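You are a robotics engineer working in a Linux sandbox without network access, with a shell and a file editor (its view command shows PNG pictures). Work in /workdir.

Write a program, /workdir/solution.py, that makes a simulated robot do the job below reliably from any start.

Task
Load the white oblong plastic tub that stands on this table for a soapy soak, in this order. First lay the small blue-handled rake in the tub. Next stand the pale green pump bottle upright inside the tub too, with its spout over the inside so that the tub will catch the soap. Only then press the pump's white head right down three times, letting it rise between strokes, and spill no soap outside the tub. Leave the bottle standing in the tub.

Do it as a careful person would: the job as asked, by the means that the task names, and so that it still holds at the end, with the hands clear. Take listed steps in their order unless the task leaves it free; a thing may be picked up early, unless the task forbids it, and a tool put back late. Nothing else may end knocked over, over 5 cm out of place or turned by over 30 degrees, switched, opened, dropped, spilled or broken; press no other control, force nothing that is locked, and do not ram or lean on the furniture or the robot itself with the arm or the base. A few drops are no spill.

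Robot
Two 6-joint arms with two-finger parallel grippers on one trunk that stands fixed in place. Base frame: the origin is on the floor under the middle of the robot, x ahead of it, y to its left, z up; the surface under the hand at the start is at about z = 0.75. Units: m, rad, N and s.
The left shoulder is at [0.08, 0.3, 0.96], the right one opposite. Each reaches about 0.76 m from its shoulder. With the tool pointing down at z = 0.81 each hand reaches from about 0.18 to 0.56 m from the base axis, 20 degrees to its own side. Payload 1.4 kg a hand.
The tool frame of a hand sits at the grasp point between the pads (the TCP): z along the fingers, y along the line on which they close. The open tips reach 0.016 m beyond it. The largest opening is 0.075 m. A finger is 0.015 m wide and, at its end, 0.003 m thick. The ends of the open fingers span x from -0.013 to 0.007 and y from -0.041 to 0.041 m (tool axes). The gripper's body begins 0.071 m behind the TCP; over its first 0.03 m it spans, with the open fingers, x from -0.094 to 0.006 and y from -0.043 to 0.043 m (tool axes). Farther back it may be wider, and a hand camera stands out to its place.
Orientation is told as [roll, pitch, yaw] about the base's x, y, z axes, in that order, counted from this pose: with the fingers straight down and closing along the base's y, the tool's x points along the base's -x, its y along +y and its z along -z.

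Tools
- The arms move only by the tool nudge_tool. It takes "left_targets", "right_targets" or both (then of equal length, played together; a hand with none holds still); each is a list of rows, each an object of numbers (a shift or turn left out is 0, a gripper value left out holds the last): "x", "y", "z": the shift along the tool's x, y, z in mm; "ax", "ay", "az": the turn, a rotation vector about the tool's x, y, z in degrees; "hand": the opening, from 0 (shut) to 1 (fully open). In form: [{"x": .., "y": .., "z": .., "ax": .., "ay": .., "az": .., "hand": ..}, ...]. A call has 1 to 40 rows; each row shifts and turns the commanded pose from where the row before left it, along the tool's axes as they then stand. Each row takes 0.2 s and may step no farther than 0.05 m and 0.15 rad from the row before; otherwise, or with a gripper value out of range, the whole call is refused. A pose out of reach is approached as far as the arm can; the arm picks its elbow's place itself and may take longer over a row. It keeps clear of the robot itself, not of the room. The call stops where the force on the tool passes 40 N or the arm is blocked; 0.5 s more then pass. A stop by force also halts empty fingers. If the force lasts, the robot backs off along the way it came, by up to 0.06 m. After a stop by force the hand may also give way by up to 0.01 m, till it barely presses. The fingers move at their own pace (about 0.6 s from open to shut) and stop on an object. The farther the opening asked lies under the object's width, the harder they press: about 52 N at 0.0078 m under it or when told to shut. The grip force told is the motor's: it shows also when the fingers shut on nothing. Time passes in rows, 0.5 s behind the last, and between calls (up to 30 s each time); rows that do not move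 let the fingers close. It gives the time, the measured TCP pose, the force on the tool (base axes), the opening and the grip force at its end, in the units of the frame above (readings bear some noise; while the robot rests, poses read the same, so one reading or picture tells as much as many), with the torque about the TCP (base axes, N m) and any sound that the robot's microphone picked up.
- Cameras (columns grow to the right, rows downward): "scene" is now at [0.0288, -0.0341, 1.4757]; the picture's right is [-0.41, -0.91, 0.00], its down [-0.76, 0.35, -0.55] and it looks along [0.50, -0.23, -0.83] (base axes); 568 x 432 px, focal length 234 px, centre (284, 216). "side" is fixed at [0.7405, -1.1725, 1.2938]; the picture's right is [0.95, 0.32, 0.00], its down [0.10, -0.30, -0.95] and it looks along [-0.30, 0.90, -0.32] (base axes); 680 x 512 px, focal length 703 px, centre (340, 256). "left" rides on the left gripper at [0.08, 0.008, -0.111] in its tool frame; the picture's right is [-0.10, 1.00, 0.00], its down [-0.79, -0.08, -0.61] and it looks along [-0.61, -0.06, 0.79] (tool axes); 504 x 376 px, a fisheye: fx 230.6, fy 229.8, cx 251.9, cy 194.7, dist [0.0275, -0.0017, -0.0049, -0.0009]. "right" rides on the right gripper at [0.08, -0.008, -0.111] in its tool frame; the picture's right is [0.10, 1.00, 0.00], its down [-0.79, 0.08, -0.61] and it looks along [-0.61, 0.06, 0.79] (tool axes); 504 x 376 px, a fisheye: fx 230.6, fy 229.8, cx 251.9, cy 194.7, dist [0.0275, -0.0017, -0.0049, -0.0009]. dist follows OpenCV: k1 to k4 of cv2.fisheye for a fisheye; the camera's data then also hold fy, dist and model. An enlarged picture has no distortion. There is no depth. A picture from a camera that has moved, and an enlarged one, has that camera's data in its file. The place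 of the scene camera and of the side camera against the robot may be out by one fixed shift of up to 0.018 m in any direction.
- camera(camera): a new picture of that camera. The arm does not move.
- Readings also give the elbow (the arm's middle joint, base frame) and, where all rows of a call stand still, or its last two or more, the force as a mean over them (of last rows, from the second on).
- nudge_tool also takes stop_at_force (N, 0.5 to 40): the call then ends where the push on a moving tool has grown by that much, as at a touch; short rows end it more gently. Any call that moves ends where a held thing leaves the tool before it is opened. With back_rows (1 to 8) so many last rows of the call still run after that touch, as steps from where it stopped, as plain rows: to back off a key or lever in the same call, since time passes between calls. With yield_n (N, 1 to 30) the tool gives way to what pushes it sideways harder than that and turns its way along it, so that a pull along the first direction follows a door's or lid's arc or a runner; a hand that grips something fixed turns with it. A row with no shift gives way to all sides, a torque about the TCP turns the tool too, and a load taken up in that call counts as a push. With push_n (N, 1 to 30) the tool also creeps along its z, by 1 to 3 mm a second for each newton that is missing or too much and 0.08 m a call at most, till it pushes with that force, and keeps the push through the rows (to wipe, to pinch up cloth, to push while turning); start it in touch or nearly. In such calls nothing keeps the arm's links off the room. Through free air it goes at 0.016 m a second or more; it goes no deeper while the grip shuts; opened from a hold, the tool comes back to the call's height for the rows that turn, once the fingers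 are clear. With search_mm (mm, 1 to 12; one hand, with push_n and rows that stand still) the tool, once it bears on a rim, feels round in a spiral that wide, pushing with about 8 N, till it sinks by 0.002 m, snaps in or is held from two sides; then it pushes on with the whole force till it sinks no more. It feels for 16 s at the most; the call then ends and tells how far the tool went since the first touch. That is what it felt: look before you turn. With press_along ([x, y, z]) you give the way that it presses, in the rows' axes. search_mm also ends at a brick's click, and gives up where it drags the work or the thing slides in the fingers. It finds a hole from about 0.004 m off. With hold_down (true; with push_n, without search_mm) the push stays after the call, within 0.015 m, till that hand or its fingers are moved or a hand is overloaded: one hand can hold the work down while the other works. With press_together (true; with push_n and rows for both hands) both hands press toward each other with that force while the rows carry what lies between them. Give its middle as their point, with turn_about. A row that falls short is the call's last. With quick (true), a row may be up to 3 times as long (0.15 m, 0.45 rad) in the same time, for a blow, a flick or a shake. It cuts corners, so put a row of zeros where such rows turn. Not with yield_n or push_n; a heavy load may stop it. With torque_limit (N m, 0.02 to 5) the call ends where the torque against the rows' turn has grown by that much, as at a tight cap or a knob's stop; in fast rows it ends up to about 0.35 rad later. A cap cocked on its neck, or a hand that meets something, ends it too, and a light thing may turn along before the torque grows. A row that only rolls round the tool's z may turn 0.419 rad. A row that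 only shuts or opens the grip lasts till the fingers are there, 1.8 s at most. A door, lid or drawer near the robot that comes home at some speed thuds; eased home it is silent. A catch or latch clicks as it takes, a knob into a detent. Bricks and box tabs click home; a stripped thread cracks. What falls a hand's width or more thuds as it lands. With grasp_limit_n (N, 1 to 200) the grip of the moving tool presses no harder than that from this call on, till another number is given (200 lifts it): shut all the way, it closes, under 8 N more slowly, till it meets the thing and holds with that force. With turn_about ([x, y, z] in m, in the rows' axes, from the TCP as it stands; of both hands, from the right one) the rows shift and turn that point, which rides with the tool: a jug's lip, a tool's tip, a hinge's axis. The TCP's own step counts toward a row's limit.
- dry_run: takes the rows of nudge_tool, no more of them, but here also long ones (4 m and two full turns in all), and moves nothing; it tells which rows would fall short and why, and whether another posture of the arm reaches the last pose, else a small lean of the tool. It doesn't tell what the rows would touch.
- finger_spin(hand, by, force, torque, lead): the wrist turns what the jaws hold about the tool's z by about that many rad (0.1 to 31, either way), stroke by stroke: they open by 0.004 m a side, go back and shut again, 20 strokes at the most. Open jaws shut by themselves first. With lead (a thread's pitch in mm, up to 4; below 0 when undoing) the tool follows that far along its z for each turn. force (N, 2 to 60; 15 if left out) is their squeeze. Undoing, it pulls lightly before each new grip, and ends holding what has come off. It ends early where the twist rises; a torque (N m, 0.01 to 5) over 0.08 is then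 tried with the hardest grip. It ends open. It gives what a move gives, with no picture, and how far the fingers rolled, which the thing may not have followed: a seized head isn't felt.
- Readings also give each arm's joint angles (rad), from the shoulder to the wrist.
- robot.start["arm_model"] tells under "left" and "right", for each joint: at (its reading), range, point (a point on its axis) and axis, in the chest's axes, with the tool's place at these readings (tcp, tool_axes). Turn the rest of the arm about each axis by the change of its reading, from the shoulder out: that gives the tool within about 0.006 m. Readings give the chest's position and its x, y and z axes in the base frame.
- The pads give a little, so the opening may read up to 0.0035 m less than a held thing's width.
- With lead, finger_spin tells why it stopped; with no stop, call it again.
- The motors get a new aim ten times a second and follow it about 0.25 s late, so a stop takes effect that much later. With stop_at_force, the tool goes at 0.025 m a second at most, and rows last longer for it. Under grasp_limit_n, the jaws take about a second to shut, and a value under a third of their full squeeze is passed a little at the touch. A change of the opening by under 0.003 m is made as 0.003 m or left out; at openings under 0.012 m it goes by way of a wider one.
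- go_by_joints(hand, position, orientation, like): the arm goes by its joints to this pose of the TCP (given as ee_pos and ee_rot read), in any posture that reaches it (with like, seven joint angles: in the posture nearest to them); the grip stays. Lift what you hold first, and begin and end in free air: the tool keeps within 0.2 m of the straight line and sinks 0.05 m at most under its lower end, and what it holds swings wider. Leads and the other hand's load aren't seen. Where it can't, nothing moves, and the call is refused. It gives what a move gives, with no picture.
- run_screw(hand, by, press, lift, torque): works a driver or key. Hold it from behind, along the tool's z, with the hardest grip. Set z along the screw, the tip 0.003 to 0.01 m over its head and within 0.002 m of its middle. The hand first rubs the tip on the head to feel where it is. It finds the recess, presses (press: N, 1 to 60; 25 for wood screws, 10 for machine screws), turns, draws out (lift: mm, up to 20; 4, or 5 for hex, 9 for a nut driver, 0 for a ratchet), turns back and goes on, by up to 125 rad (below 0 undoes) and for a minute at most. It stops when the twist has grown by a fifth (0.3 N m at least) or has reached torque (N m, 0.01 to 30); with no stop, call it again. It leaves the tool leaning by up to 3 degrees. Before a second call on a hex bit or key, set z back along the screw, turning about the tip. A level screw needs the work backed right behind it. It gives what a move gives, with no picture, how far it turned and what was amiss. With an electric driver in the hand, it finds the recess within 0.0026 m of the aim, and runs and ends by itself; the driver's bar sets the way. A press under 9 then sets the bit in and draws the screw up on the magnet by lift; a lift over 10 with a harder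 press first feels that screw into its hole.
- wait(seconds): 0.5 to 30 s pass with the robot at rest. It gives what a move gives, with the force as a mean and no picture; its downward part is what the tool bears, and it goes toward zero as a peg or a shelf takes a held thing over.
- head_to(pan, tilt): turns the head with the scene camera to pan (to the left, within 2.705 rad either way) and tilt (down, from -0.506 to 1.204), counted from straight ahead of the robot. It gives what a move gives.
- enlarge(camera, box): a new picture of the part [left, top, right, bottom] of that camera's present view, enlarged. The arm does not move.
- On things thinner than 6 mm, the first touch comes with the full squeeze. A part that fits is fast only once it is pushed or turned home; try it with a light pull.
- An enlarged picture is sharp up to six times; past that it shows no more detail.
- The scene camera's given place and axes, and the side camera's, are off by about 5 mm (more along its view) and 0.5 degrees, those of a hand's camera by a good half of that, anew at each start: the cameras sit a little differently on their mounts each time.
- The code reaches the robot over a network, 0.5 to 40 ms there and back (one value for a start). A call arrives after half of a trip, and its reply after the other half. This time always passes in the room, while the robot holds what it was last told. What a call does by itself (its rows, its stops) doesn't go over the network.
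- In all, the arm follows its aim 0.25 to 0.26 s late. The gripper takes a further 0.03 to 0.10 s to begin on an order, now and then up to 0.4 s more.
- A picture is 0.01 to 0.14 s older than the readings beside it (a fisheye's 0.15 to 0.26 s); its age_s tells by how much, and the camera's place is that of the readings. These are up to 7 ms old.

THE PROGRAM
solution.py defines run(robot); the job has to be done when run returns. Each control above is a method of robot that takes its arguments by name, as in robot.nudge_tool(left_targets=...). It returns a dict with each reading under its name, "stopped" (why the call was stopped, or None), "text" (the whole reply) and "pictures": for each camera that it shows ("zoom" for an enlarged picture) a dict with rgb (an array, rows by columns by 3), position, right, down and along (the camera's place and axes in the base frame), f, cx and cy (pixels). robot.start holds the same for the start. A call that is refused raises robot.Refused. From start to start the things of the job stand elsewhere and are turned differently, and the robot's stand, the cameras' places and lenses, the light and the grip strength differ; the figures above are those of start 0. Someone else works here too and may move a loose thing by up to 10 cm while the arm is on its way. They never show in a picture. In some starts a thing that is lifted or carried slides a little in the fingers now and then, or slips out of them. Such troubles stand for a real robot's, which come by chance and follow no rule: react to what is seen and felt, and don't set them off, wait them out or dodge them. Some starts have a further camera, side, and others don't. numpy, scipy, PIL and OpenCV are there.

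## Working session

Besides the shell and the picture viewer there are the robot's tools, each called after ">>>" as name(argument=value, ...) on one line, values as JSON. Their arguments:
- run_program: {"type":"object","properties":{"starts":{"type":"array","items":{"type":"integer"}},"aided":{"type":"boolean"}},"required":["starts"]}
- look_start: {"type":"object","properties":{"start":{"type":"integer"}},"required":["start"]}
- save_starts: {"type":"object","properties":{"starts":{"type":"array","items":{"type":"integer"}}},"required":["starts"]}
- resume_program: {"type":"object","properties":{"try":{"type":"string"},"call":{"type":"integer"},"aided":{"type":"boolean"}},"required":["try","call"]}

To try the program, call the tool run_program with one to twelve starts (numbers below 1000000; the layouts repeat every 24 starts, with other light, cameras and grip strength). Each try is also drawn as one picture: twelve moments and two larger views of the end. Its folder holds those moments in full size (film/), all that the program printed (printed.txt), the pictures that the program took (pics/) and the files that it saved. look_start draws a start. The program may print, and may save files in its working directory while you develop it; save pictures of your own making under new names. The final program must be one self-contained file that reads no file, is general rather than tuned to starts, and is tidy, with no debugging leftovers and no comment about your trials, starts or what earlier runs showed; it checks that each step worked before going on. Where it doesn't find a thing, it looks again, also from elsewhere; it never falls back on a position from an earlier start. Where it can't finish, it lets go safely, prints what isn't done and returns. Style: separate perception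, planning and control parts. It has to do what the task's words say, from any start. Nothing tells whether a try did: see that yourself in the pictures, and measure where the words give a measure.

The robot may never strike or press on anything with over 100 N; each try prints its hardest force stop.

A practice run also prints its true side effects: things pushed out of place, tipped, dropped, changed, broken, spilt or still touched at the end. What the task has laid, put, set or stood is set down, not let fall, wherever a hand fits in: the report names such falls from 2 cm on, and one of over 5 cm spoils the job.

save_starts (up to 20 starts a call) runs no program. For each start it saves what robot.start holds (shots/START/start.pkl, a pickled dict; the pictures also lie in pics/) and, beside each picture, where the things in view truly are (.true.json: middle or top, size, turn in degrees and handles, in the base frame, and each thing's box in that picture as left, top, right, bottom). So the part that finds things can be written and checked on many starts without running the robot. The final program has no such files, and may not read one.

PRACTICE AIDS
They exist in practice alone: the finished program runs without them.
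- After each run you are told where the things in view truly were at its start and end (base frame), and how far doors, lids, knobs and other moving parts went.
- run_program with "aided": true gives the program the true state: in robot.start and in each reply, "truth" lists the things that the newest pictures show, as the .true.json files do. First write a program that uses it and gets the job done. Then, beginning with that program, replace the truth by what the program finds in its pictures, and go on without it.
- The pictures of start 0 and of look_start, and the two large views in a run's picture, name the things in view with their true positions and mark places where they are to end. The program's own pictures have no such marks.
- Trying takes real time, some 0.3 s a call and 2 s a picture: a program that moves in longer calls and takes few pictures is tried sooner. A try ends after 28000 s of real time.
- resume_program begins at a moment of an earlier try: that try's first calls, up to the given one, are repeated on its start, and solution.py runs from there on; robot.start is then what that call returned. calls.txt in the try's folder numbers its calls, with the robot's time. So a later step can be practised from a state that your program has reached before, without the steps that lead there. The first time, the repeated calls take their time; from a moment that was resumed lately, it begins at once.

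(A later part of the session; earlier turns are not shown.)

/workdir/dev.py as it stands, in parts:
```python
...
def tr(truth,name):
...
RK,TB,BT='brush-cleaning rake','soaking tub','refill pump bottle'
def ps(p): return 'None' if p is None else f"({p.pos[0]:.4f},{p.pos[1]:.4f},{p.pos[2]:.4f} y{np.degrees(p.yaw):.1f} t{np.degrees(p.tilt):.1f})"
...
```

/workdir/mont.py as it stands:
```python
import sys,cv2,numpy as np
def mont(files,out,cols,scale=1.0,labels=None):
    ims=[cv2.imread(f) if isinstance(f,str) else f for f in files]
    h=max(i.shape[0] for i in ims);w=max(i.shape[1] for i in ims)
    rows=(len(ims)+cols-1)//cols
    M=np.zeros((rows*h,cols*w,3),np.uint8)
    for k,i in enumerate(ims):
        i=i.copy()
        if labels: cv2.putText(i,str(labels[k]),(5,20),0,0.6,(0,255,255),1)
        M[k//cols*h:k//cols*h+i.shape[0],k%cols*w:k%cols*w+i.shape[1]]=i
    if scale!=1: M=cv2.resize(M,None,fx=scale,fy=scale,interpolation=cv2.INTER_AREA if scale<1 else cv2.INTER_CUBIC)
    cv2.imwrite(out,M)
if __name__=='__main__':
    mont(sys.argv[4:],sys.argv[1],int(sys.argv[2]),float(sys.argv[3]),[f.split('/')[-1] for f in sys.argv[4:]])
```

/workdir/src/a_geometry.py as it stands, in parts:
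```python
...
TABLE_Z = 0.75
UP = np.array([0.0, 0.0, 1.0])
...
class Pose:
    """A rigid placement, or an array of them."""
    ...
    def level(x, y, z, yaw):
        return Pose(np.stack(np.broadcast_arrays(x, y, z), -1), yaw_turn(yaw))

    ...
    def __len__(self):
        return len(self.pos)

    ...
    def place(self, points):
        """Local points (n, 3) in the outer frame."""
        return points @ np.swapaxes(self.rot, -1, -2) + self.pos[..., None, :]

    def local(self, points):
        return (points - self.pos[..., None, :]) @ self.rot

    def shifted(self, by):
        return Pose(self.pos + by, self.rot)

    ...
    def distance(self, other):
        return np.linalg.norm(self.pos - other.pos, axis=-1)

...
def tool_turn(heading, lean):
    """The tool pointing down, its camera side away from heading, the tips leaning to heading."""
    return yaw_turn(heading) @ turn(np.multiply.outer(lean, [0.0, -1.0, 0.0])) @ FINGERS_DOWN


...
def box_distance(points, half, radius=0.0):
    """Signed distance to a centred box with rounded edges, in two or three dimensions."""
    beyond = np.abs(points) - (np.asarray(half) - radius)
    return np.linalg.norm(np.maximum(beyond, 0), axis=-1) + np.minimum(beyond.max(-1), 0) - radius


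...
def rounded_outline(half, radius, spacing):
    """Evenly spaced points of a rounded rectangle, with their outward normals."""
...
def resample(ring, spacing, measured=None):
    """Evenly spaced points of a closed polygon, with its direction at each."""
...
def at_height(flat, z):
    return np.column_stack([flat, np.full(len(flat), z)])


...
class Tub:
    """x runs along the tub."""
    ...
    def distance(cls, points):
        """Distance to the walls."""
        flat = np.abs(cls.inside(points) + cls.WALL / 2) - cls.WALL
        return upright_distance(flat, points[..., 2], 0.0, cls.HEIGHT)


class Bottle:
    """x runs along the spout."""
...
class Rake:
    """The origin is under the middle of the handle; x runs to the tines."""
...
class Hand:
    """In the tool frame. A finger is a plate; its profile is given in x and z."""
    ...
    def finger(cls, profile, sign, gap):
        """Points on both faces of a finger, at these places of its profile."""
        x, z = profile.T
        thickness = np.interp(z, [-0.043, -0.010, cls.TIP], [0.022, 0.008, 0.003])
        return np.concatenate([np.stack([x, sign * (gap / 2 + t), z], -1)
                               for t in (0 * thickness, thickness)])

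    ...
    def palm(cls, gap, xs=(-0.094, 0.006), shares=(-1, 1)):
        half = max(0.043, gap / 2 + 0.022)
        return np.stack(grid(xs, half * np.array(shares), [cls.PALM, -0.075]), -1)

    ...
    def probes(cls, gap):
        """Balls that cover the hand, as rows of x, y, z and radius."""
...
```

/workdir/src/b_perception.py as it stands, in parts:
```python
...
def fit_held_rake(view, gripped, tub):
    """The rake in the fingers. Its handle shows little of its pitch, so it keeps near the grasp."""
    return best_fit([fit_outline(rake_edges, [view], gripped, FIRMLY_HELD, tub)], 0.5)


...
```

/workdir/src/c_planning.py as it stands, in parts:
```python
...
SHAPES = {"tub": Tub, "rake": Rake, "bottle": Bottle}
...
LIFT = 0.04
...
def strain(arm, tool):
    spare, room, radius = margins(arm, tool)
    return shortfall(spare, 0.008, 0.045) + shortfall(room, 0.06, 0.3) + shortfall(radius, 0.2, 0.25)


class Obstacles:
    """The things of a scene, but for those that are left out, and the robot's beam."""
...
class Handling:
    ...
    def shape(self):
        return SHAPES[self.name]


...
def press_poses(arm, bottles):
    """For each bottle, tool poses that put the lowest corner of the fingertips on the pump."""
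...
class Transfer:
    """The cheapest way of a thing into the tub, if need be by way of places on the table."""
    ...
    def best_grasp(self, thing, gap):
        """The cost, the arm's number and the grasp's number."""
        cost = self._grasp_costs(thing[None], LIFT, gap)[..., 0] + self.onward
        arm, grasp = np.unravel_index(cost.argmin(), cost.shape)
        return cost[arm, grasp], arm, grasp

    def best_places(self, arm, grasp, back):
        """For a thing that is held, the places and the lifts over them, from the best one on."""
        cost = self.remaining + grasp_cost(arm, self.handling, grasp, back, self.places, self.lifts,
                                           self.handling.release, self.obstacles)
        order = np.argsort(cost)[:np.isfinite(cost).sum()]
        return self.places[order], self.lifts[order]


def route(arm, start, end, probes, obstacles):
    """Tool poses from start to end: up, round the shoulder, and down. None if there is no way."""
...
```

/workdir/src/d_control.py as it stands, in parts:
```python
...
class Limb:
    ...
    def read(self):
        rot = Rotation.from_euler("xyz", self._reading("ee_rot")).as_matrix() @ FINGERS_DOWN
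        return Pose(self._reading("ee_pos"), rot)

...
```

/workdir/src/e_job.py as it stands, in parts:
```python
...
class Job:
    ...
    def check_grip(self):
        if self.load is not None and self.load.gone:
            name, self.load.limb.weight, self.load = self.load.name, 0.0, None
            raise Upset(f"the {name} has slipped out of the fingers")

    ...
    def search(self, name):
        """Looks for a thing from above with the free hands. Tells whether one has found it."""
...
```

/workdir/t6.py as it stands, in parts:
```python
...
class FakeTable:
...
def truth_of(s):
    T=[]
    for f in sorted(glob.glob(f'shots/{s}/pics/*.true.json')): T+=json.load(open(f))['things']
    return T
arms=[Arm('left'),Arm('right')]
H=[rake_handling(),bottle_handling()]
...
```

```bash
cd /workdir && for s in 250 241 249 247; do echo == $s; grep -E "survey|refit tub|\] down|plan|resync" runs/022_start$s/notes.txt | sed -E "s/np.float64|np.int64//g; s/, 'bottle'.*//; s/ t0.0//g" | cut -c1-150; done
```

```text
== 250
[13 11.2] survey {'tub': '(0.4382,-0.1835,0.7500 y132.1)'
[13 11.2] plan rake 2.400388056078934 0 8 (0.0000,0.0000,0.0200 y-0.0 t180.0)
[42 53.2] down (0.3453,0.0593,0.7509 y59.9 t0.7) for (0.3450,0.0600,0.7500 y60.0) [-0.4  0.6  1.8]
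[53 64.0] survey {'tub': '(0.4382,-0.1835,0.7500 y132.1)'
[53 64.0] plan rake 0.3992322946361763 1 3 (-0.0028,0.0000,0.0210 y180.0 t170.0)
[74 98.0]   refit tub (0.4389,-0.1837,0.7503 y131.7) 0.97 87 [ 0.7 -0.2  0.3]
[87 113.5] down (0.4564,-0.2007,0.7537 y-48.2 t0.7) for (0.4549,-0.2016,0.7540 y-48.3) [ 1.2 -0.9  2.2]
[98 122.3] survey {'tub': '(0.4358,-0.1862,0.7500 y132.0)'
[98 122.3] plan bottle 0.7793375487113214 0 9 (-0.0041,0.0000,0.1261 y180.0 t145.0)
[115 148.8]   refit tub (0.4362,-0.1873,0.7500 y131.1) 0.93 60 [ 0.4 -1.2  0. ]
[127 163.1] down (0.3969,-0.1203,0.7525 y-48.9 t1.4) for (0.3909,-0.1153,0.7540 y-48.9) [-2.8  2.7 -3.8]
[138 173.1] survey {'tub': '(0.4359,-0.1863,0.7500 y132.0)', 'rake': '(0.4523,-0.2021,0.7540 y-48.9)'
[176 223.4] survey {'tub': '(0.4359,-0.1864,0.7500 y132.0)', 'rake': '(0.4521,-0.2022,0.7540 y-49.1)'
== 241
[13 11.6] survey {'tub': '(0.4495,-0.1675,0.7500 y55.6)'
[13 11.6] plan rake 2.231239527511499 0 2 (0.0000,0.0000,0.0200 y180.0 t180.0)
[39 50.4] down (0.3448,-0.0014,0.7493 y59.9 t0.7) for (0.3450,-0.0000,0.7500 y60.0) [-0.4  0.8  3.1]
[50 60.4] survey {'tub': '(0.4495,-0.1675,0.7500 y55.6)'
[50 60.4] plan rake 0.22429344561866332 1 2 (0.0000,0.0000,0.0200 y180.0 t180.0)
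[67 88.0]   refit tub (0.4517,-0.1657,0.7505 y55.3) 0.9 86 [2.3 1.8 0.5]
[79 101.9] down (0.4587,-0.1556,0.7514 y55.3 t0.8) for (0.4586,-0.1558,0.7540 y55.3) [-1.8 -1.1  2.4]
[90 111.2] survey {'tub': '(0.4458,-0.1650,0.7500 y55.6)'
[90 111.2] plan bottle 1.1760912530623853 1 4 (-0.0040,0.0007,0.1261 y170.0 t145.0)
[109 140.9]   refit tub (0.4463,-0.1656,0.7515 y55.6) 0.99 67 [ 0.5 -0.6  1.5]
[120 154.0] down (0.4048,-0.2307,0.7543 y55.8 t1.1) for (0.3988,-0.2349,0.7540 y55.6) [-1.3 -1.4 -1.8]
[131 162.2] survey {'tub': '(0.4459,-0.1650,0.7500 y55.6)', 'rake': '(0.4549,-0.1549,0.7540 y55.5)'
[171 209.4] survey {'tub': '(0.4461,-0.1650,0.7500 y55.6)', 'rake': '(0.4551,-0.1550,0.7540 y55.7)'
== 249
[13 11.7] survey {'tub': '(0.4235,-0.2214,0.7500 y100.2)'
[13 11.7] plan rake 1.8840311129950602 1 11 (0.0080,-0.0000,0.0214 y-0.0 t150.0)
[32 45.0]   refit tub (0.4230,-0.2296,0.7559 y100.1) 0.99 72 [-0.5 -8.3  5.9]
[42 56.8] down (0.4001,-0.1718,0.7614 y-67.9 t0.6) for (0.3993,-0.1729,0.7540 y-67.9) [0.3 0.4 2.3]
[53 67.3] survey {'tub': '(0.4188,-0.2223,0.7500 y100.6)'
[53 67.3] plan bottle 2.4188469249138973 0 6 (-0.0049,0.0000,0.1281 y180.0 t170.0)
[70 91.8] down (0.4293,0.0649,0.7459 y-35.9 t0.4) for (0.4305,0.0653,0.7500 y-35.8) [-6.   3.6  0.3]
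[81 100.6] survey {'tub': '(0.4188,-0.2223,0.7500 y100.6)', 'rake': '(0.4006,-0.1738,0.7540 y-67.6)'
[81 100.6] plan bottle 2.412927867070691 0 6 (-0.0049,0.0000,0.1281 y180.0 t170.0)
[105 135.8] down (0.3211,-0.0022,0.7477 y-99.8 t0.9) for (0.3200,-0.0000,0.7500 y-100.0) [ 0.9  0.3 -2.3]
[116 145.6] survey {'tub': '(0.4188,-0.2223,0.7500 y100.6)', 'rake': '(0.4006,-0.1738,0.7540 y-67.6)'
[116 145.6] plan bottle 0.35066922914557636 1 35 (0.0048,0.0009,0.1281 y10.0 t170.0)
[135 177.6]   refit tub (0.4193,-0.2208,0.7515 y100.5) 0.95 64 [0.4 1.5 1.5]
[146 190.7] down (0.4229,-0.3055,0.7546 y100.4 t0.6) for (0.4215,-0.3058,0.7540 y100.5) [ 0.1  0.2 -0.8]
[157 198.1] survey {'tub': '(0.4189,-0.2223,0.7500 y100.6)', 'rake': '(0.4006,-0.1738,0.7540 y-67.7)'
[196 244.2] survey {'tub': '(0.4190,-0.2222,0.7500 y100.7)', 'rake': '(0.4007,-0.1738,0.7540 y-67.5)'
== 247
[13 11.7] survey {'tub': '(0.4943,-0.1840,0.7500 y7.7)'
[13 11.7] plan rake 3.2591915795817936 0 2 (0.0000,0.0000,0.0200 y180.0 t180.0)
[39 49.0] down (0.3712,0.1188,0.7505 y-100.0 t0.8) for (0.3700,0.1200,0.7500 y-100.0) [ 1.5 -1.7  1.3]
[50 59.3] survey {'tub': '(0.4943,-0.1840,0.7500 y7.7)'
[50 59.3] plan rake 0.8871560126533578 1 10 (0.0055,-0.0000,0.0214 y-0.0 t160.0)
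[69 91.3]   refit tub (0.4944,-0.1836,0.7501 y7.3) 0.93 82 [0.1 0.4 0.1]
[81 105.4] down (0.5562,-0.1752,0.7551 y-172.4 t1.0) for (0.5539,-0.1759,0.7540 y-172.7) [3.3 0.9 0.6]
[92 114.5] survey {'tub': '(0.4947,-0.1860,0.7500 y7.5)'
[92 114.5] plan bottle 3.13830393985097 0 36 (0.0046,0.0008,0.1273 y10.0 t160.0)
[117 151.3] down (0.3962,0.1199,0.7504 y79.7 t0.4) for (0.3950,0.1200,0.7500 y80.0) [-0.1 -0.3 -1.4]
[128 161.0] survey {'tub': '(0.4947,-0.1860,0.7500 y7.5)', 'rake': '(0.5518,-0.1773,0.7540 y-174.4)'
[128 161.0] plan bottle 0.709188039689721 1 3 (-0.0043,0.0008,0.1267 y170.0 t152.0)
[149 193.4]   refit tub (0.4951,-0.1866,0.7517 y7.0) 1.0 80 [ 0.4 -0.5  1.7]
[160 206.6] down (0.4286,-0.1956,0.7538 y7.1 t1.1) for (0.4236,-0.1954,0.7540 y7.0) [-1.5 -1.  -1.5]
[171 214.7] survey {'tub': '(0.4949,-0.1860,0.7500 y7.5)', 'rake': '(0.5504,-0.1771,0.7540 y-172.3)'
[209 261.4] survey {'tub': '(0.4949,-0.1860,0.7500 y7.4)', 'rake': '(0.5504,-0.1771,0.7540 y-172.4)'
```

```bash
cd /workdir && for f in $(grep -lE "slipped out|slid in|has moved|missed" runs/0{1[0-9],2[0-9]}*/notes.txt); do d=$(dirname $f); grep -q HOOK $f && continue; echo "$(basename $d): $(grep UPSET $f | sed -E 's/UPSET the //; s/ in the fingers//; s/ of the fingers//' | head -4 | tr '\n' ';' | cut -c1-150)"; done; ls runs | wc -l; echo; python - <<'E'
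import glob,re,numpy as np
for f in sorted(glob.glob('/workdir/runs/0[12]*/notes.txt')):
    T=open(f).read()
    if 'HOOK' in T or '019_start134' in f: continue
    out=[]
    for l in T.replace('np.float64','').split('\n'):
        m=re.search(r"\[(\d+) .*held \('\(.*?,.*?,([\d.]+) .*?', \(([\d.]+)\), \d+, array\(\[(.*?)\].*gap (\S+)",l)
        if m:
            tw=np.array([float(x) for x in m[4].split(',')])
            if np.linalg.norm(tw[:3])>6 or np.abs(tw[3:]).max()>6: out.append(f"#{m[1]} z{m[2]} {tw[:3].round().tolist()} {tw[3:].round().tolist()} gap{m[5]}")
    if out: print(f.split('/')[-2],out)
E
```

```text
010_start10: [103 138.0] left arm was stopped: stopped in row 6 (left hand): the held thing left the tool; the commanded pose is now the measured one;[104 139.0] b
010_start8: [75 98.4] bottle has slid;
010_start9: [72 95.6] left arm was stopped: stopped in row 5 (left hand): the held thing left the tool; the commanded pose is now the measured one;[73 96.6] bottl
011_start23: [146 189.7] fingers have missed the pump;[166 217.8] fingers have missed the pump;[185 244.9] right arm was stopped: stopped in row 6 (right hand): th
014_start101: [74 101.7] tub has moved;[130 169.8] bottle has slid;
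014_start110: [114 146.7] right arm was stopped: stopped in row 4 (right hand): the held thing left the tool; the commanded pose is now the measured one;[115 147.7]
019_start209: [69 89.5] right arm was stopped: stopped in row 5 (right hand): the held thing left the tool; the commanded pose is now the measured one;[70 90.5] bot
019_start215: [72 91.7] left arm was stopped: stopped in row 4 (left hand): the held thing left the tool; the commanded pose is now the measured one;[73 92.7] bottl
020_start218: [117 155.2] bottle has slid;
020_start220: [107 138.7] right arm was stopped: stopped in row 6 (right hand): the held thing left the tool; the commanded pose is now the measured one;[108 139.7]
020_start226: [141 181.0] bottle is not where it was;[194 249.0] bottle is not where it was;[227 289.2] bottle has slid;
021_start231: [79 100.4] bottle has slid;
022_start242: [114 147.5] bottle has slid;[144 186.5] bottle has slid;
022_start249: [73 94.8] bottle has slid;
126

010_start10 ['#63 z0.7810 [4.0, 4.0, -5.0] [0.0, -2.0, -1.0] gap0.017']
010_start11 ['#106 z0.7809 [-0.0, 1.0, -6.0] [-0.0, 0.0, 1.0] gap0.0312', '#139 z0.8609 [-0.0, -2.0, -12.0] [-0.0, -0.0, -2.0] gap0.031']
010_start12 ['#26 z0.7846 [-4.0, 1.0, -4.0] [-0.0, -1.0, 0.0] gap0.0168']
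010_start8 ['#68 z0.7576 [8.0, -5.0, -34.0] [-1.0, 0.0, -6.0] gap0.0286']
011_start18 ['#64 z0.7817 [3.0, -2.0, -5.0] [0.0, -1.0, 0.0] gap0.0168']
011_start27 ['#108 z0.8663 [2.0, 1.0, -7.0] [0.0, -1.0, -1.0] gap0.031']
011_start28 ['#113 z0.8525 [-1.0, -0.0, -6.0] [-0.0, 1.0, -2.0] gap0.0313']
014_start100 ['#106 z0.8833 [-1.0, 1.0, -7.0] [0.0, 0.0, -0.0] gap0.031']
014_start101 ['#123 z0.7492 [-1.0, -0.0, -45.0] [0.0, -0.0, 1.0] gap0.0301']
014_start103 ['#63 z0.7826 [-5.0, 2.0, -4.0] [-0.0, -1.0, -1.0] gap0.0168']
014_start108 ['#64 z0.7808 [4.0, 2.0, -5.0] [0.0, -1.0, -0.0] gap0.0169']
019_start209 ['#114 z0.7580 [-3.0, 1.0, -27.0] [0.0, -1.0, -3.0] gap0.0285']
020_start218 ['#107 z0.7755 [-4.0, 0.0, -14.0] [0.0, -1.0, -1.0] gap0.0308', '#140 z0.8756 [1.0, 0.0, -6.0] [-0.0, -0.0, 5.0] gap0.031']
020_start219 ['#110 z0.8623 [0.0, 1.0, -12.0] [-0.0, -0.0, -2.0] gap0.0311']
020_start220 ['#129 z0.7535 [-1.0, 0.0, -35.0] [-0.0, -2.0, -6.0] gap0.0288', '#157 z0.7582 [-10.0, 2.0, -23.0] [0.0, -1.0, -2.0] gap0.0269']
021_start231 ['#71 z0.7535 [-10.0, -4.0, -35.0] [-1.0, -0.0, 3.0] gap0.0288']
022_start242 ['#105 z0.7593 [-10.0, 3.0, -29.0] [1.0, -0.0, -1.0] gap0.0281', '#135 z0.7584 [-8.0, 3.0, -27.0] [1.0, -0.0, -2.0] gap0.0281', '#170 z0.8434 [-1.0, -1.0, -7.0] [-0.0, 0.0, 2.0] gap0.0312']
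022_start249 ['#66 z0.7463 [-5.0, -1.0, -41.0] [-0.0, 0.0, -0.0] gap0.0301']
```

```bash
cd /workdir && python - <<'E'
import glob,re,numpy as np
R=[]
for f in sorted(glob.glob('/workdir/runs/019*/notes.txt')+glob.glob('/workdir/runs/02*/notes.txt')):
    cur=None
    for l in open(f):
        m=re.search(r'\] touch \[(.*?)\] \[(.*?)\]',l)
        if m: cur=[f.split('/')[-2],float(m[1].split()[2]),float(m[2].split()[2]),[],[]]; R.append(cur)
        m=re.search(r'\] press (\S+) \[(.*?)\] \[(.*?)\]',l)
        if m: cur[3].append(float(m[2].split()[2])); cur[4].append(float(m[3].split()[2]))
q=[0,5,50,95,100]
print(len(R),'strokes')
print('travel',np.percentile([r[1]-r[3][-1] for r in R],q).round(1))
print('last step',np.percentile([r[3][-2]-r[3][-1] for r in R],q).round(1))
print('last force',np.percentile([r[4][-1] for r in R],q).round(1),'n pushes',np.bincount([len(r[3]) for r in R]))
print('touch z',np.percentile([r[1] for r in R],q).round(1),'touch f',np.percentile([r[2] for r in R],q).round(1))
print([ (r[0],round(r[1]-r[3][-1],1),r[2],r[4]) for r in R if r[1]-r[3][-1]<9.5])
E
grep -h "truth pump" runs/01[0-8]*/notes.txt | awk '{print $NF}' | sort | uniq -c | sort -k2 -n | head -20
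```

```text
141 strokes
travel [10.5 11.5 13.6 16.8 18.4]
last step [0.  0.3 0.7 1.3 1.9]
last force [16.  17.7 20.3 22.7 23.4] n pushes [  0   0 141]
touch z [-4.6 -3.5  0.   3.2  6.1] touch f [-0.1  0.7  3.2  4.9  5.8]
[]
      1 0.0006
      2 0.0007
      1 0.0013
      1 0.0027
      1 0.003
      1 0.0052
      1 0.0069
      1 0.0092
      1 0.0118
    153 0.013
```

```bash
cd /workdir && cat t6.py; cat tools.py | head -40; ls shots | tr '\n' ' '
```

```text
from dev import *
import time,sys
class FakeTable:
    def __init__(s,T):
        s.front=[t for t in T if 'top' in t['name'] and 'table drawer' in t['name'] or t['name']=='centre table drawer'][0]['handles'][0][0]-0.003
        s.T=T
    def room_at(s,p): return np.clip(np.minimum(p[...,0]-s.front,s.front+0.25-p[...,0]),0,1)
def truth_of(s):
    T=[]
    for f in sorted(glob.glob(f'shots/{s}/pics/*.true.json')): T+=json.load(open(f))['things']
    return T
arms=[Arm('left'),Arm('right')]
H=[rake_handling(),bottle_handling()]
if __name__=='__main__':
  g=H[1].grasps;print([(round(np.degrees(np.arctan2(-r[0,1],r[1,1]))),round(np.degrees(np.arccos(min(1,-r[2,2])))),round(c,1)) for r,c in zip(g.rot,H[1].costs)])
  for s in range(0,24):
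    T=truth_of(s);scene=dict(tub=tr(T,TB),rake=tr(T,RK),bottle=tr(T,BT))
    if any(v is None for v in scene.values()): print(s,'missing');continue
    table=FakeTable(T);o=f'{s}:';t=time.time()
    for h in H:
        for hop in range(4):
            X=Transfer(h,scene,table,arms);c,a,k=X.best_grasp(scene[h.name],h.opening)
            if not np.isfinite(c): o+=' NOPLAN';break
            P,Ls=X.best_places(arms[a],h.grasps[k],h.backs[k])
            st=(scene[h.name]@h.grasps[k]).shifted(LIFT*UP);pr=np.concatenate([Hand.probes(h.width),at_height(h.grasps[k].local(h.shape.PROBES),0)])
            for i in range(20):
                w=route(arms[a],st,(P[i]@h.grasps[k]).shifted(Ls[i]*UP),pr,X.obstacles)
                if w is not None: break
            scene[h.name]=P[i]
            o+=f" {h.name[0]}{'LR'[a]} c{c:.1f} l{np.degrees(np.arccos(min(1,-h.grasps.rot[k,2,2]))):.0f} i{i} z{w.pos[:,2].max() if w is not None else 0:.2f}"
            if Ls[i]>LIFT: break
    l=scene['tub'].inverse()@scene['bottle'];pc=[press_poses(a,scene['bottle'][None])[1][0] for a in arms]
    print(o,f'noz{nozzle_inside(l):.3f} room{room_in_tub(Bottle,l):.3f} press{np.argmin(pc)}',f'{time.time()-t:.1f}s',flush=True)
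import json,cv2,numpy as np,pickle,glob,os
from mont import mont
def loadpic(f):
    p=json.load(open(f.replace('.png','.json')))
    p={k:(np.array(v) if isinstance(v,list) else v) for k,v in p.items()}
    p['rgb']=cv2.imread(f)[:,:,::-1].copy()
    return p
def gam(im,g=0.6):
    return (255*(im/255.0)**g).astype(np.uint8)
0 1 10 11 12 13 14 15 16 17 18 19 2 20 21 22 23 24 25 26 27 28 29 3 30 31 32 33 34 35 36 37 38 39 4 5 6 7 8 9 
```

```bash
cd /workdir && cat > t21.py <<'E'
from t6 import *
from multiprocessing import Pool
def layouts():
    out=[]
    for s in range(24):
        T=truth_of(s); sp=[t for t in T if t['name']=='sponge'][0]['centre']; off=np.array([sp[0]-0.6,sp[1]-0.4,0]).round(2)
        out.append((off,{k:tr(T,n).shifted(-off) for k,n in(('tub',TB),('rake',RK),('bottle',BT))},FakeTable(T).front-off[0]))
    return out
LAY=layouts()
class Tab:
    def __init__(s,front): s.front=front
    room_at=FakeTable.room_at
REST=[Pose([0.28,0.52*a.sign,0.98],tool_turn(0.8*a.sign,0.2)) for a in arms]
def apart(scene,m=0.012):
    t=scene['tub']
    for n in('rake','bottle'):
        if box_distance(t.local(scene[n].place(SHAPES[n].FOOTPRINT))[:,:2],Tub.HALF,Tub.CORNER).min()<m: return False
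    return box_distance(scene['bottle'].local(scene['rake'].place(Rake.FOOTPRINT))[:,:2],Bottle.HALF[:2]).min()>m
def on(scene,front):
    tubfp=at_height(rounded_outline(Tub.FLOOR_HALF,0.012,0.03)[0],0)
    return all(scene[n].place(fp)[:,0].min()>front-0.005 for n,fp in(('tub',tubfp),('rake',Rake.FOOTPRINT),('bottle',Bottle.FOOTPRINT)))
def sample(rng,mover):
    while True:
        off=np.array([*rng.choice([-0.05,0,0.05],2),0]); front=LAY[0][2]+off[0]
        scene={}
        for n in('tub','rake','bottle'):
            p=LAY[rng.integers(24)][1][n].pos+off+[*rng.normal(0,0.012,2),0]
            scene[n]=Pose.level(p[0],p[1],TABLE_Z,rng.uniform(-np.pi,np.pi))
        if not(apart(scene,0.03) and on(scene,front)): continue
        if mover:
            n=rng.choice(list(scene)); a=rng.uniform(0,2*np.pi); r=rng.uniform(0.04,0.1)
            scene[n]=scene[n].shifted([r*np.cos(a),r*np.sin(a),0])
            if not(apart(scene) and on(scene,front)): continue
        return scene,Tab(front)
def play(arg):
    seed,mover=arg
    scene,table=sample(np.random.default_rng(seed),mover); d=' '.join(f'{k[0]}{ps(v)[:-6]})' for k,v in scene.items()); o=''
    for h in H:
        for hop in range(4):
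            X=Transfer(h,scene,table,arms);c,a,k=X.best_grasp(scene[h.name],h.opening)
            if not np.isfinite(c): return f'FAIL noplan {h.name}',seed,d,o
            if route(arms[a],REST[a],scene[h.name]@h.grasps[k].shifted(h.backs[k]),Hand.probes(h.opening),Obstacles(scene)) is None: return f'FAIL noway pick {h.name}',seed,d,o
            P,Ls=X.best_places(arms[a],h.grasps[k],h.backs[k])
            st=(scene[h.name]@h.grasps[k]).shifted(0.035*UP);pr=np.concatenate([Hand.probes(h.width),at_height(h.grasps[k].local(h.shape.PROBES),0)])
            for i in range(min(20,len(P))):
                if route(arms[a],st,(P[i]@h.grasps[k]).shifted(Ls[i]*UP),pr,X.obstacles) is not None: break
            else: return f'FAIL noway carry {h.name}',seed,d,o
            scene[h.name]=P[i]; o+=f" {h.name[0]}{'LR'[a]}{c:.1f}"
            if route(arms[a],P[i]@h.grasps[k].shifted(h.backs[k]),REST[a],Hand.probes(h.release),Obstacles(scene)) is None: o+=' nopark'
            if Ls[i]>LIFT: break
        else: return f'FAIL hops {h.name}',seed,d,o
    pc=np.array([press_poses(a,scene['bottle'][None])[1][0] for a in arms]); a,k=np.unravel_index(pc.argmin(),pc.shape)
    if route(arms[a],REST[a],press_poses(arms[a],scene['bottle'][None])[0][0,k].shifted(0.03*UP),Hand.probes(0),Obstacles(scene)) is None: return 'FAIL noway pump',seed,d,o
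    return 'ok',seed,d,o
if __name__=='__main__':
    n0,n1,mover=map(int,sys.argv[1:4])
    if n0==0:
        for n in('tub','rake','bottle'):
            P=np.array([l[1][n].pos for l in LAY]); print(n,P.min(0).round(3),P.max(0).round(3))
        print('front',LAY[0][2],set(tuple(l[0][:2]) for l in LAY).__len__())
    with Pool(2) as p: R=p.map(play,[(s,mover) for s in range(n0,n1)],1)
    for r in R:
        if r[0]!='ok' or 'nopark' in r[3]: print(*r)
    print(sum(r[0]=='ok' for r in R),'of',len(R),'hops',np.bincount([len(r[3].split()) for r in R]))
E
time OMP_NUM_THREADS=1 timeout 570 python t21.py 0 100 0
```

```text
tub [ 0.43  -0.255  0.75 ] [ 0.468 -0.067  0.75 ]
rake [0.296 0.042 0.75 ] [0.448 0.261 0.75 ]
bottle [0.401 0.002 0.75 ] [0.503 0.166 0.75 ]
front 0.255 8
FAIL noplan bottle 20 t(0.4998,-0.2242,0.7500 y-32.7) r(0.4738,0.1655,0.7500 y175.1) b(0.5642,-0.0017,0.7500 y-82.6)  rL2.4 rR0.4
FAIL noway pick rake 49 t(0.4363,-0.2006,0.7500 y64.9) r(0.3734,0.1694,0.7500 y-160.2) b(0.3717,0.0662,0.7500 y95.7) 
FAIL noplan bottle 57 t(0.5070,-0.2267,0.7500 y144.0) r(0.4046,0.0619,0.7500 y-154.8) b(0.5595,0.0729,0.7500 y-108.8)  rR1.0
FAIL noplan rake 70 t(0.4559,-0.1933,0.7500 y86.5) r(0.3634,0.1263,0.7500 y-179.0) b(0.4410,0.0653,0.7500 y-56.0) 
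FAIL noplan rake 73 t(0.3720,-0.1376,0.7500 y133.8) r(0.2533,0.2060,0.7500 y-37.0) b(0.3892,0.1392,0.7500 y176.6) 
FAIL noplan rake 74 t(0.4268,-0.1297,0.7500 y23.3) r(0.3217,0.1127,0.7500 y89.4) b(0.4001,0.1347,0.7500 y166.3) 
94 of 100 hops [ 4  1 17 42 36]
real	5m25.229s
user	10m28.912s
sys	0m6.086s
```

```bash
cd /workdir && python - <<'E'
from t21 import *
for s,(off,sc,fr) in enumerate(LAY):
    t,r,b=sc['tub'],sc['rake'],sc['bottle']; rc=(r@Pose([0.02,0,0])).pos
    g=lambda n:box_distance(t.local(sc[n].place(SHAPES[n].FOOTPRINT))[:,:2],Tub.HALF,Tub.CORNER).min()
    rb=box_distance(b.local(r.place(Rake.FOOTPRINT))[:,:2],Bottle.HALF[:2]).min()
    print(s,off[:2],'t',t.pos[:2].round(3),'r',rc[:2].round(3),'b',b.pos[:2].round(3),'gaps tr %.3f tb %.3f rb %.3f'%(g('rake'),g('bottle'),rb),'crb %.3f'%np.linalg.norm((rc-b.pos)[:2]),'bR %.3f'%min(np.linalg.norm((b.pos+off-a.base)[:2]) for a in arms))
E
```

```text
0 [ 0.05 -0.05] t [ 0.43  -0.173] r [0.381 0.197] b [0.442 0.045] gaps tr 0.199 tb 0.069 rb 0.107 crb 0.164 bR 0.523
1 [0. 0.] t [ 0.442 -0.165] r [0.366 0.2  ] b [0.489 0.057] gaps tr 0.181 tb 0.050 rb 0.079 crb 0.189 bR 0.493
2 [0. 0.] t [ 0.466 -0.207] r [0.421 0.188] b [0.444 0.052] gaps tr 0.236 tb 0.078 rb 0.085 crb 0.138 bR 0.457
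3 [0.   0.05] t [ 0.437 -0.194] r [0.399 0.26 ] b [0.451 0.062] gaps tr 0.317 tb 0.130 rb 0.132 crb 0.205 bR 0.434
4 [0.   0.05] t [ 0.441 -0.255] r [0.357 0.212] b [0.465 0.002] gaps tr 0.379 tb 0.150 rb 0.164 crb 0.236 bR 0.475
5 [ 0.   -0.05] t [ 0.464 -0.188] r [0.449 0.281] b [0.428 0.104] gaps tr 0.272 tb 0.117 rb 0.075 crb 0.178 bR 0.443
6 [0.05 0.05] t [ 0.433 -0.178] r [0.419 0.26 ] b [0.42  0.105] gaps tr 0.262 tb 0.132 rb 0.068 crb 0.155 bR 0.435
7 [0.05 0.  ] t [ 0.445 -0.188] r [0.352 0.214] b [0.435 0.032] gaps tr 0.273 tb 0.108 rb 0.107 crb 0.200 bR 0.502
8 [0.05 0.  ] t [ 0.468 -0.177] r [0.326 0.04 ] b [0.49 0.05] gaps tr 0.099 tb 0.106 rb 0.064 crb 0.164 bR 0.541
9 [-0.05  0.  ] t [ 0.456 -0.22 ] r [0.363 0.159] b [0.464 0.067] gaps tr 0.190 tb 0.107 rb 0.063 crb 0.137 bR 0.424
10 [0. 0.] t [ 0.439 -0.18 ] r [0.431 0.257] b [0.459 0.034] gaps tr 0.266 tb 0.049 rb 0.140 crb 0.225 bR 0.480
11 [0.05 0.05] t [ 0.461 -0.136] r [0.41  0.223] b [0.448 0.087] gaps tr 0.257 tb 0.098 rb 0.081 crb 0.141 bR 0.467
12 [-0.05  0.  ] t [ 0.468 -0.152] r [0.378 0.082] b [0.461 0.166] gaps tr 0.062 tb 0.185 rb 0.021 crb 0.118 bR 0.376
13 [-0.05  0.05] t [ 0.447 -0.169] r [0.36  0.085] b [0.457 0.119] gaps tr 0.069 tb 0.124 rb 0.027 crb 0.103 bR 0.371
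14 [-0.05  0.  ] t [ 0.468 -0.138] r [0.339 0.098] b [0.476 0.074] gaps tr 0.116 tb 0.024 rb 0.043 crb 0.139 bR 0.430
15 [ 0.05 -0.05] t [ 0.44  -0.105] r [0.307 0.097] b [0.459 0.075] gaps tr 0.051 tb 0.067 rb 0.075 crb 0.154 bR 0.527
16 [0. 0.] t [ 0.434 -0.145] r [0.325 0.199] b [0.442 0.087] gaps tr 0.234 tb 0.066 rb 0.111 crb 0.162 bR 0.437
17 [ 0.   -0.05] t [ 0.449 -0.233] r [0.361 0.12 ] b [0.484 0.047] gaps tr 0.259 tb 0.167 rb 0.049 crb 0.143 bR 0.518
18 [-0.05  0.  ] t [ 0.462 -0.158] r [0.395 0.174] b [0.467 0.028] gaps tr 0.191 tb 0.058 rb 0.074 crb 0.163 bR 0.449
19 [0. 0.] t [ 0.461 -0.145] r [0.351 0.122] b [0.495 0.03 ] gaps tr 0.150 tb 0.072 rb 0.062 crb 0.171 bR 0.512
20 [0.   0.05] t [ 0.435 -0.167] r [0.433 0.198] b [0.402 0.091] gaps tr 0.216 tb 0.137 rb 0.057 crb 0.111 bR 0.377
21 [0.   0.05] t [ 0.442 -0.172] r [0.312 0.119] b [0.401 0.039] gaps tr 0.108 tb 0.037 rb 0.045 crb 0.120 bR 0.401
22 [0.   0.05] t [ 0.466 -0.138] r [0.343 0.225] b [0.503 0.049] gaps tr 0.226 tb 0.077 rb 0.147 crb 0.238 bR 0.486
23 [0. 0.] t [ 0.436 -0.067] r [0.44 0.26] b [0.433 0.119] gaps tr 0.236 tb 0.070 rb 0.081 crb 0.141 bR 0.415
```

```bash
cd /workdir && python - <<'E'
from t6 import *
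hs=[0,10,20,30,40,50,60,90,120,130,140,150,160,170,180]
print('lean', *[f'{h:>9}' for h in hs])
for lean in (0,10,20,28,35,42,50,60):
    heading=np.radians(hs); le=np.full(len(hs),np.radians(lean))
    grasps = Pose(0.129 * UP, tool_turn(heading, le)) @ Pose([0.005, 0.0, 0.0])
    def clearance(gap, distance):
        probes = Hand.probes(gap)
        return (distance(grasps.place(probes[:, :3])) - probes[:, 3]).min(-1)
    print(f'{lean:4}',*[f'{1000*a:4.0f}/{1000*b:<4.0f}' for a,b in zip(clearance(Hand.OPENING, Bottle.distance),clearance(2 * Bottle.NECK, Bottle.spout_distance))])
E
```

```text
lean         0        10        20        30        40        50        60        90       120       130       140       150       160       170       180
   0   10/12     10/2      10/-4      3/-2     -3/-1     -1/9       6/14      8/8       5/-1     10/-2     10/1      10/4      10/7      10/10     10/12  
  10    8/12      8/6       8/1       8/1       3/-1      0/5       2/13      8/14     -1/-2      7/-1      8/-3      8/1       8/5       8/9       8/12  
  20   10/12     10/7       9/1       9/-2      6/-1     -1/1      -1/8      12/17     -1/0       3/2       9/1       9/1       9/4      10/9      10/10  
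  28   10/13      9/9       8/4       8/2       8/2       4/2       1/4      10/18      2/5       0/0       5/5       6/0       8/1       7/7       6/6   
  35    9/13      9/9       9/6       8/2       8/-0      7/0       0/1       9/14     -2/8      -1/-1      2/2       2/0       4/-1      5/5       2/2   
  42   10/12      9/9       8/6       8/3       8/-0      9/-2      2/-2     10/11      0/10      3/2      -1/2       0/-0      0/-2      4/3      -3/-3  
  50   10/12      9/10      9/8       8/5       8/2       9/-2      6/-3      6/6       0/11      3/4      -3/-3      4/1       2/-2      6/4       1/1   
  60   11/12     10/11      9/9      10/8      10/5      10/3      11/-0      1/1       5/8       4/4      -2/-2      4/3       3/-3      5/0      -2/-2  
```

```bash
cd /workdir && cat > t22.py <<'E'
from t6 import *
rng=np.random.default_rng(0)
def feas(pairs,P,lift=LIFT):
    ok=np.zeros(len(P),bool)
    for h,l in pairs:
        g=Pose(0.129*UP,tool_turn(np.radians(h),np.radians(l)))@Pose([0.005,0,0]); back=-0.08*g.rot[:,2]
        for a in arms:
            t=P@g; ok|=np.isfinite(np.maximum.reduce([strain(a,p) for p in(t,P@g.shifted(back),t.shifted(lift*UP))]))
    return ok
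g=H[1].grasps; now=[(np.degrees(np.arctan2(-r[0,1],r[1,1])),np.degrees(np.arccos(min(1,-r[2,2])))) for r in g.rot]
sets={'now':now,'+20':now+[(h,l) for h in(-20,20) for l in(28,35)]}
sets['+42']=sets['+20']+[(h,42) for h in(-30,-20,-10,0,10,20,30)]
sets['+42b']=sets['+42']+[(h,42) for h in(170,190)]
sets['+50']=sets['+42b']+[(h,50) for h in(-40,-30,-20,-10,0,10,20,30,40,170,180,190)]
for x in(0.5,0.52,0.54,0.56,0.58,0.6,0.63):
    n=600;P=Pose.level(np.full(n,x),rng.uniform(-0.05,0.15,n),TABLE_Z,rng.uniform(-np.pi,np.pi,n))
    print(x,{k:round(feas(v,P).mean(),2) for k,v in sets.items()})
P=Pose.level(0.55,0.0,TABLE_Z,np.radians(np.arange(0,181,10)))
for k,v in sets.items(): print(k,feas(v,P).astype(int))
E
python t22.py | sed 's/np.float64//g'
```

```text
0.5 {'now': (1.0), '+20': (1.0), '+42': (1.0), '+42b': (1.0), '+50': (1.0)}
0.52 {'now': (1.0), '+20': (1.0), '+42': (1.0), '+42b': (1.0), '+50': (1.0)}
0.54 {'now': (0.99), '+20': (1.0), '+42': (1.0), '+42b': (1.0), '+50': (1.0)}
0.56 {'now': (0.88), '+20': (0.93), '+42': (0.99), '+42b': (1.0), '+50': (1.0)}
0.58 {'now': (0.68), '+20': (0.73), '+42': (0.9), '+42b': (0.97), '+50': (1.0)}
0.6 {'now': (0.34), '+20': (0.36), '+42': (0.62), '+42b': (0.77), '+50': (0.99)}
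0.63 {'now': (0.08), '+20': (0.09), '+42': (0.29), '+42b': (0.38), '+50': (0.84)}
now [1 1 1 1 1 1 1 1 1 1 1 1 1 1 1 1 1 1 1]
+20 [1 1 1 1 1 1 1 1 1 1 1 1 1 1 1 1 1 1 1]
+42 [1 1 1 1 1 1 1 1 1 1 1 1 1 1 1 1 1 1 1]
+42b [1 1 1 1 1 1 1 1 1 1 1 1 1 1 1 1 1 1 1]
+50 [1 1 1 1 1 1 1 1 1 1 1 1 1 1 1 1 1 1 1]
```

```bash
cd /workdir && python - <<'E'
from t6 import *
hs=[0,10,20,30,40,50,140,150,160,170,180]
c=Hand.BLADE.mean(0)
prof=np.concatenate([resample(c+s*(Hand.BLADE-c),0.002)[0] for s in np.linspace(0.1,1,10)]+[resample(Hand.TAIL,0.002)[0]])
def pts(gap): return np.concatenate([Hand.finger(prof,-1,gap),Hand.finger(prof,1,gap),Hand.palm(gap,np.linspace(-0.094,0.006,26),np.linspace(-1,1,31))])
print('lean', *[f'{h:>9}' for h in hs])
for lean in (0,10,20,28,35,42,50):
    heading=np.radians(hs); le=np.full(len(hs),np.radians(lean))
    grasps = Pose(0.129 * UP, tool_turn(heading, le)) @ Pose([0.005, 0.0, 0.0])
    def clearance(gap, distance): return distance(grasps.place(pts(gap))).min(-1)
    print(f'{lean:4}',*[f'{1000*a:4.0f}/{1000*b:<4.0f}' for a,b in zip(clearance(Hand.OPENING, Bottle.distance),clearance(2 * Bottle.NECK, Bottle.spout_distance))])
g=H[1].grasps;print([(round(np.degrees(np.arctan2(-r[0,1],r[1,1]))),round(np.degrees(np.arccos(min(1,-r[2,2])))),round(float(c),1)) for r,c in zip(g.rot,H[1].costs) if np.arctan2(-r[0,1],r[1,1])>-0.01])
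E
grep -h "plan bottle" runs/019*/notes.txt runs/02*/notes.txt | grep -v inf | sed -E 's/.* y(.*) t(.*)\)/\1 \2/' | awk '{h=($1<0?-$1:$1); print 180-h, 180-$2}' | sort -n | uniq -c | tr '\n' ';' | tr -s ' '
```

```text
lean         0        10        20        30        40        50       140       150       160       170       180
   0   10/12     10/1      10/-3     -0/-4     -4/-3     -4/-3     10/1      10/4      10/7      10/10     10/12  
  10    8/12      8/5       8/-2      7/-3      0/-3     -3/-4      8/-3      8/1       8/5       8/9       8/12  
  20    7/12      7/7       7/1       7/-4      6/-4     -2/-3      7/-3      7/-2      7/3       7/8       7/10  
  28    7/12      7/8       7/3       7/-2      7/-3      2/-3      5/-4      6/-3      6/1       6/6       6/6   
  35    9/12      9/8       9/5       8/0       8/-3      6/-4      1/-3      2/-3      2/-1      2/2       2/2   
  42   10/12     10/9       9/6       8/3       8/-1      9/-3     -3/-4     -3/-3     -3/-3     -3/-3     -3/-3  
  50   10/12     10/10      9/8       9/5       8/2      10/-2     -3/-3     -3/-3     -3/-3     -3/-3     -3/-3  
[(0, 0, 0.0), (0, 10, 0.1), (0, 20, 0.2), (0, 28, 0.5), (0, 35, 0.8), (10, 0, 0.5), (10, 10, 0.1), (10, 20, 0.3), (10, 28, 0.5), (10, 35, 0.8), (150, 0, 0.6), (150, 10, 1.1), (150, 20, 1.3), (150, 28, 1.7), (150, 35, 2.2), (160, 0, 0.2), (160, 10, 0.3), (160, 20, 0.5), (160, 28, 1.1), (170, 0, 0.1), (170, 10, 0.1), (170, 20, 0.3), (170, 28, 0.5), (170, 35, 0.9), (180, 0, 0.0), (180, 10, 0.1), (180, 20, 0.2), (180, 28, 0.5), (180, 35, 1.5)]
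 13 0 10; 6 0 20; 15 0 28; 5 0 35; 2 10 10; 3 10 20; 4 10 28; 15 10 35; 1 150 28; 1 170 10; 2 170 20; 1 170 28; 4 170 35; 3 180 10; 2 180 20; 1 180 28;
```

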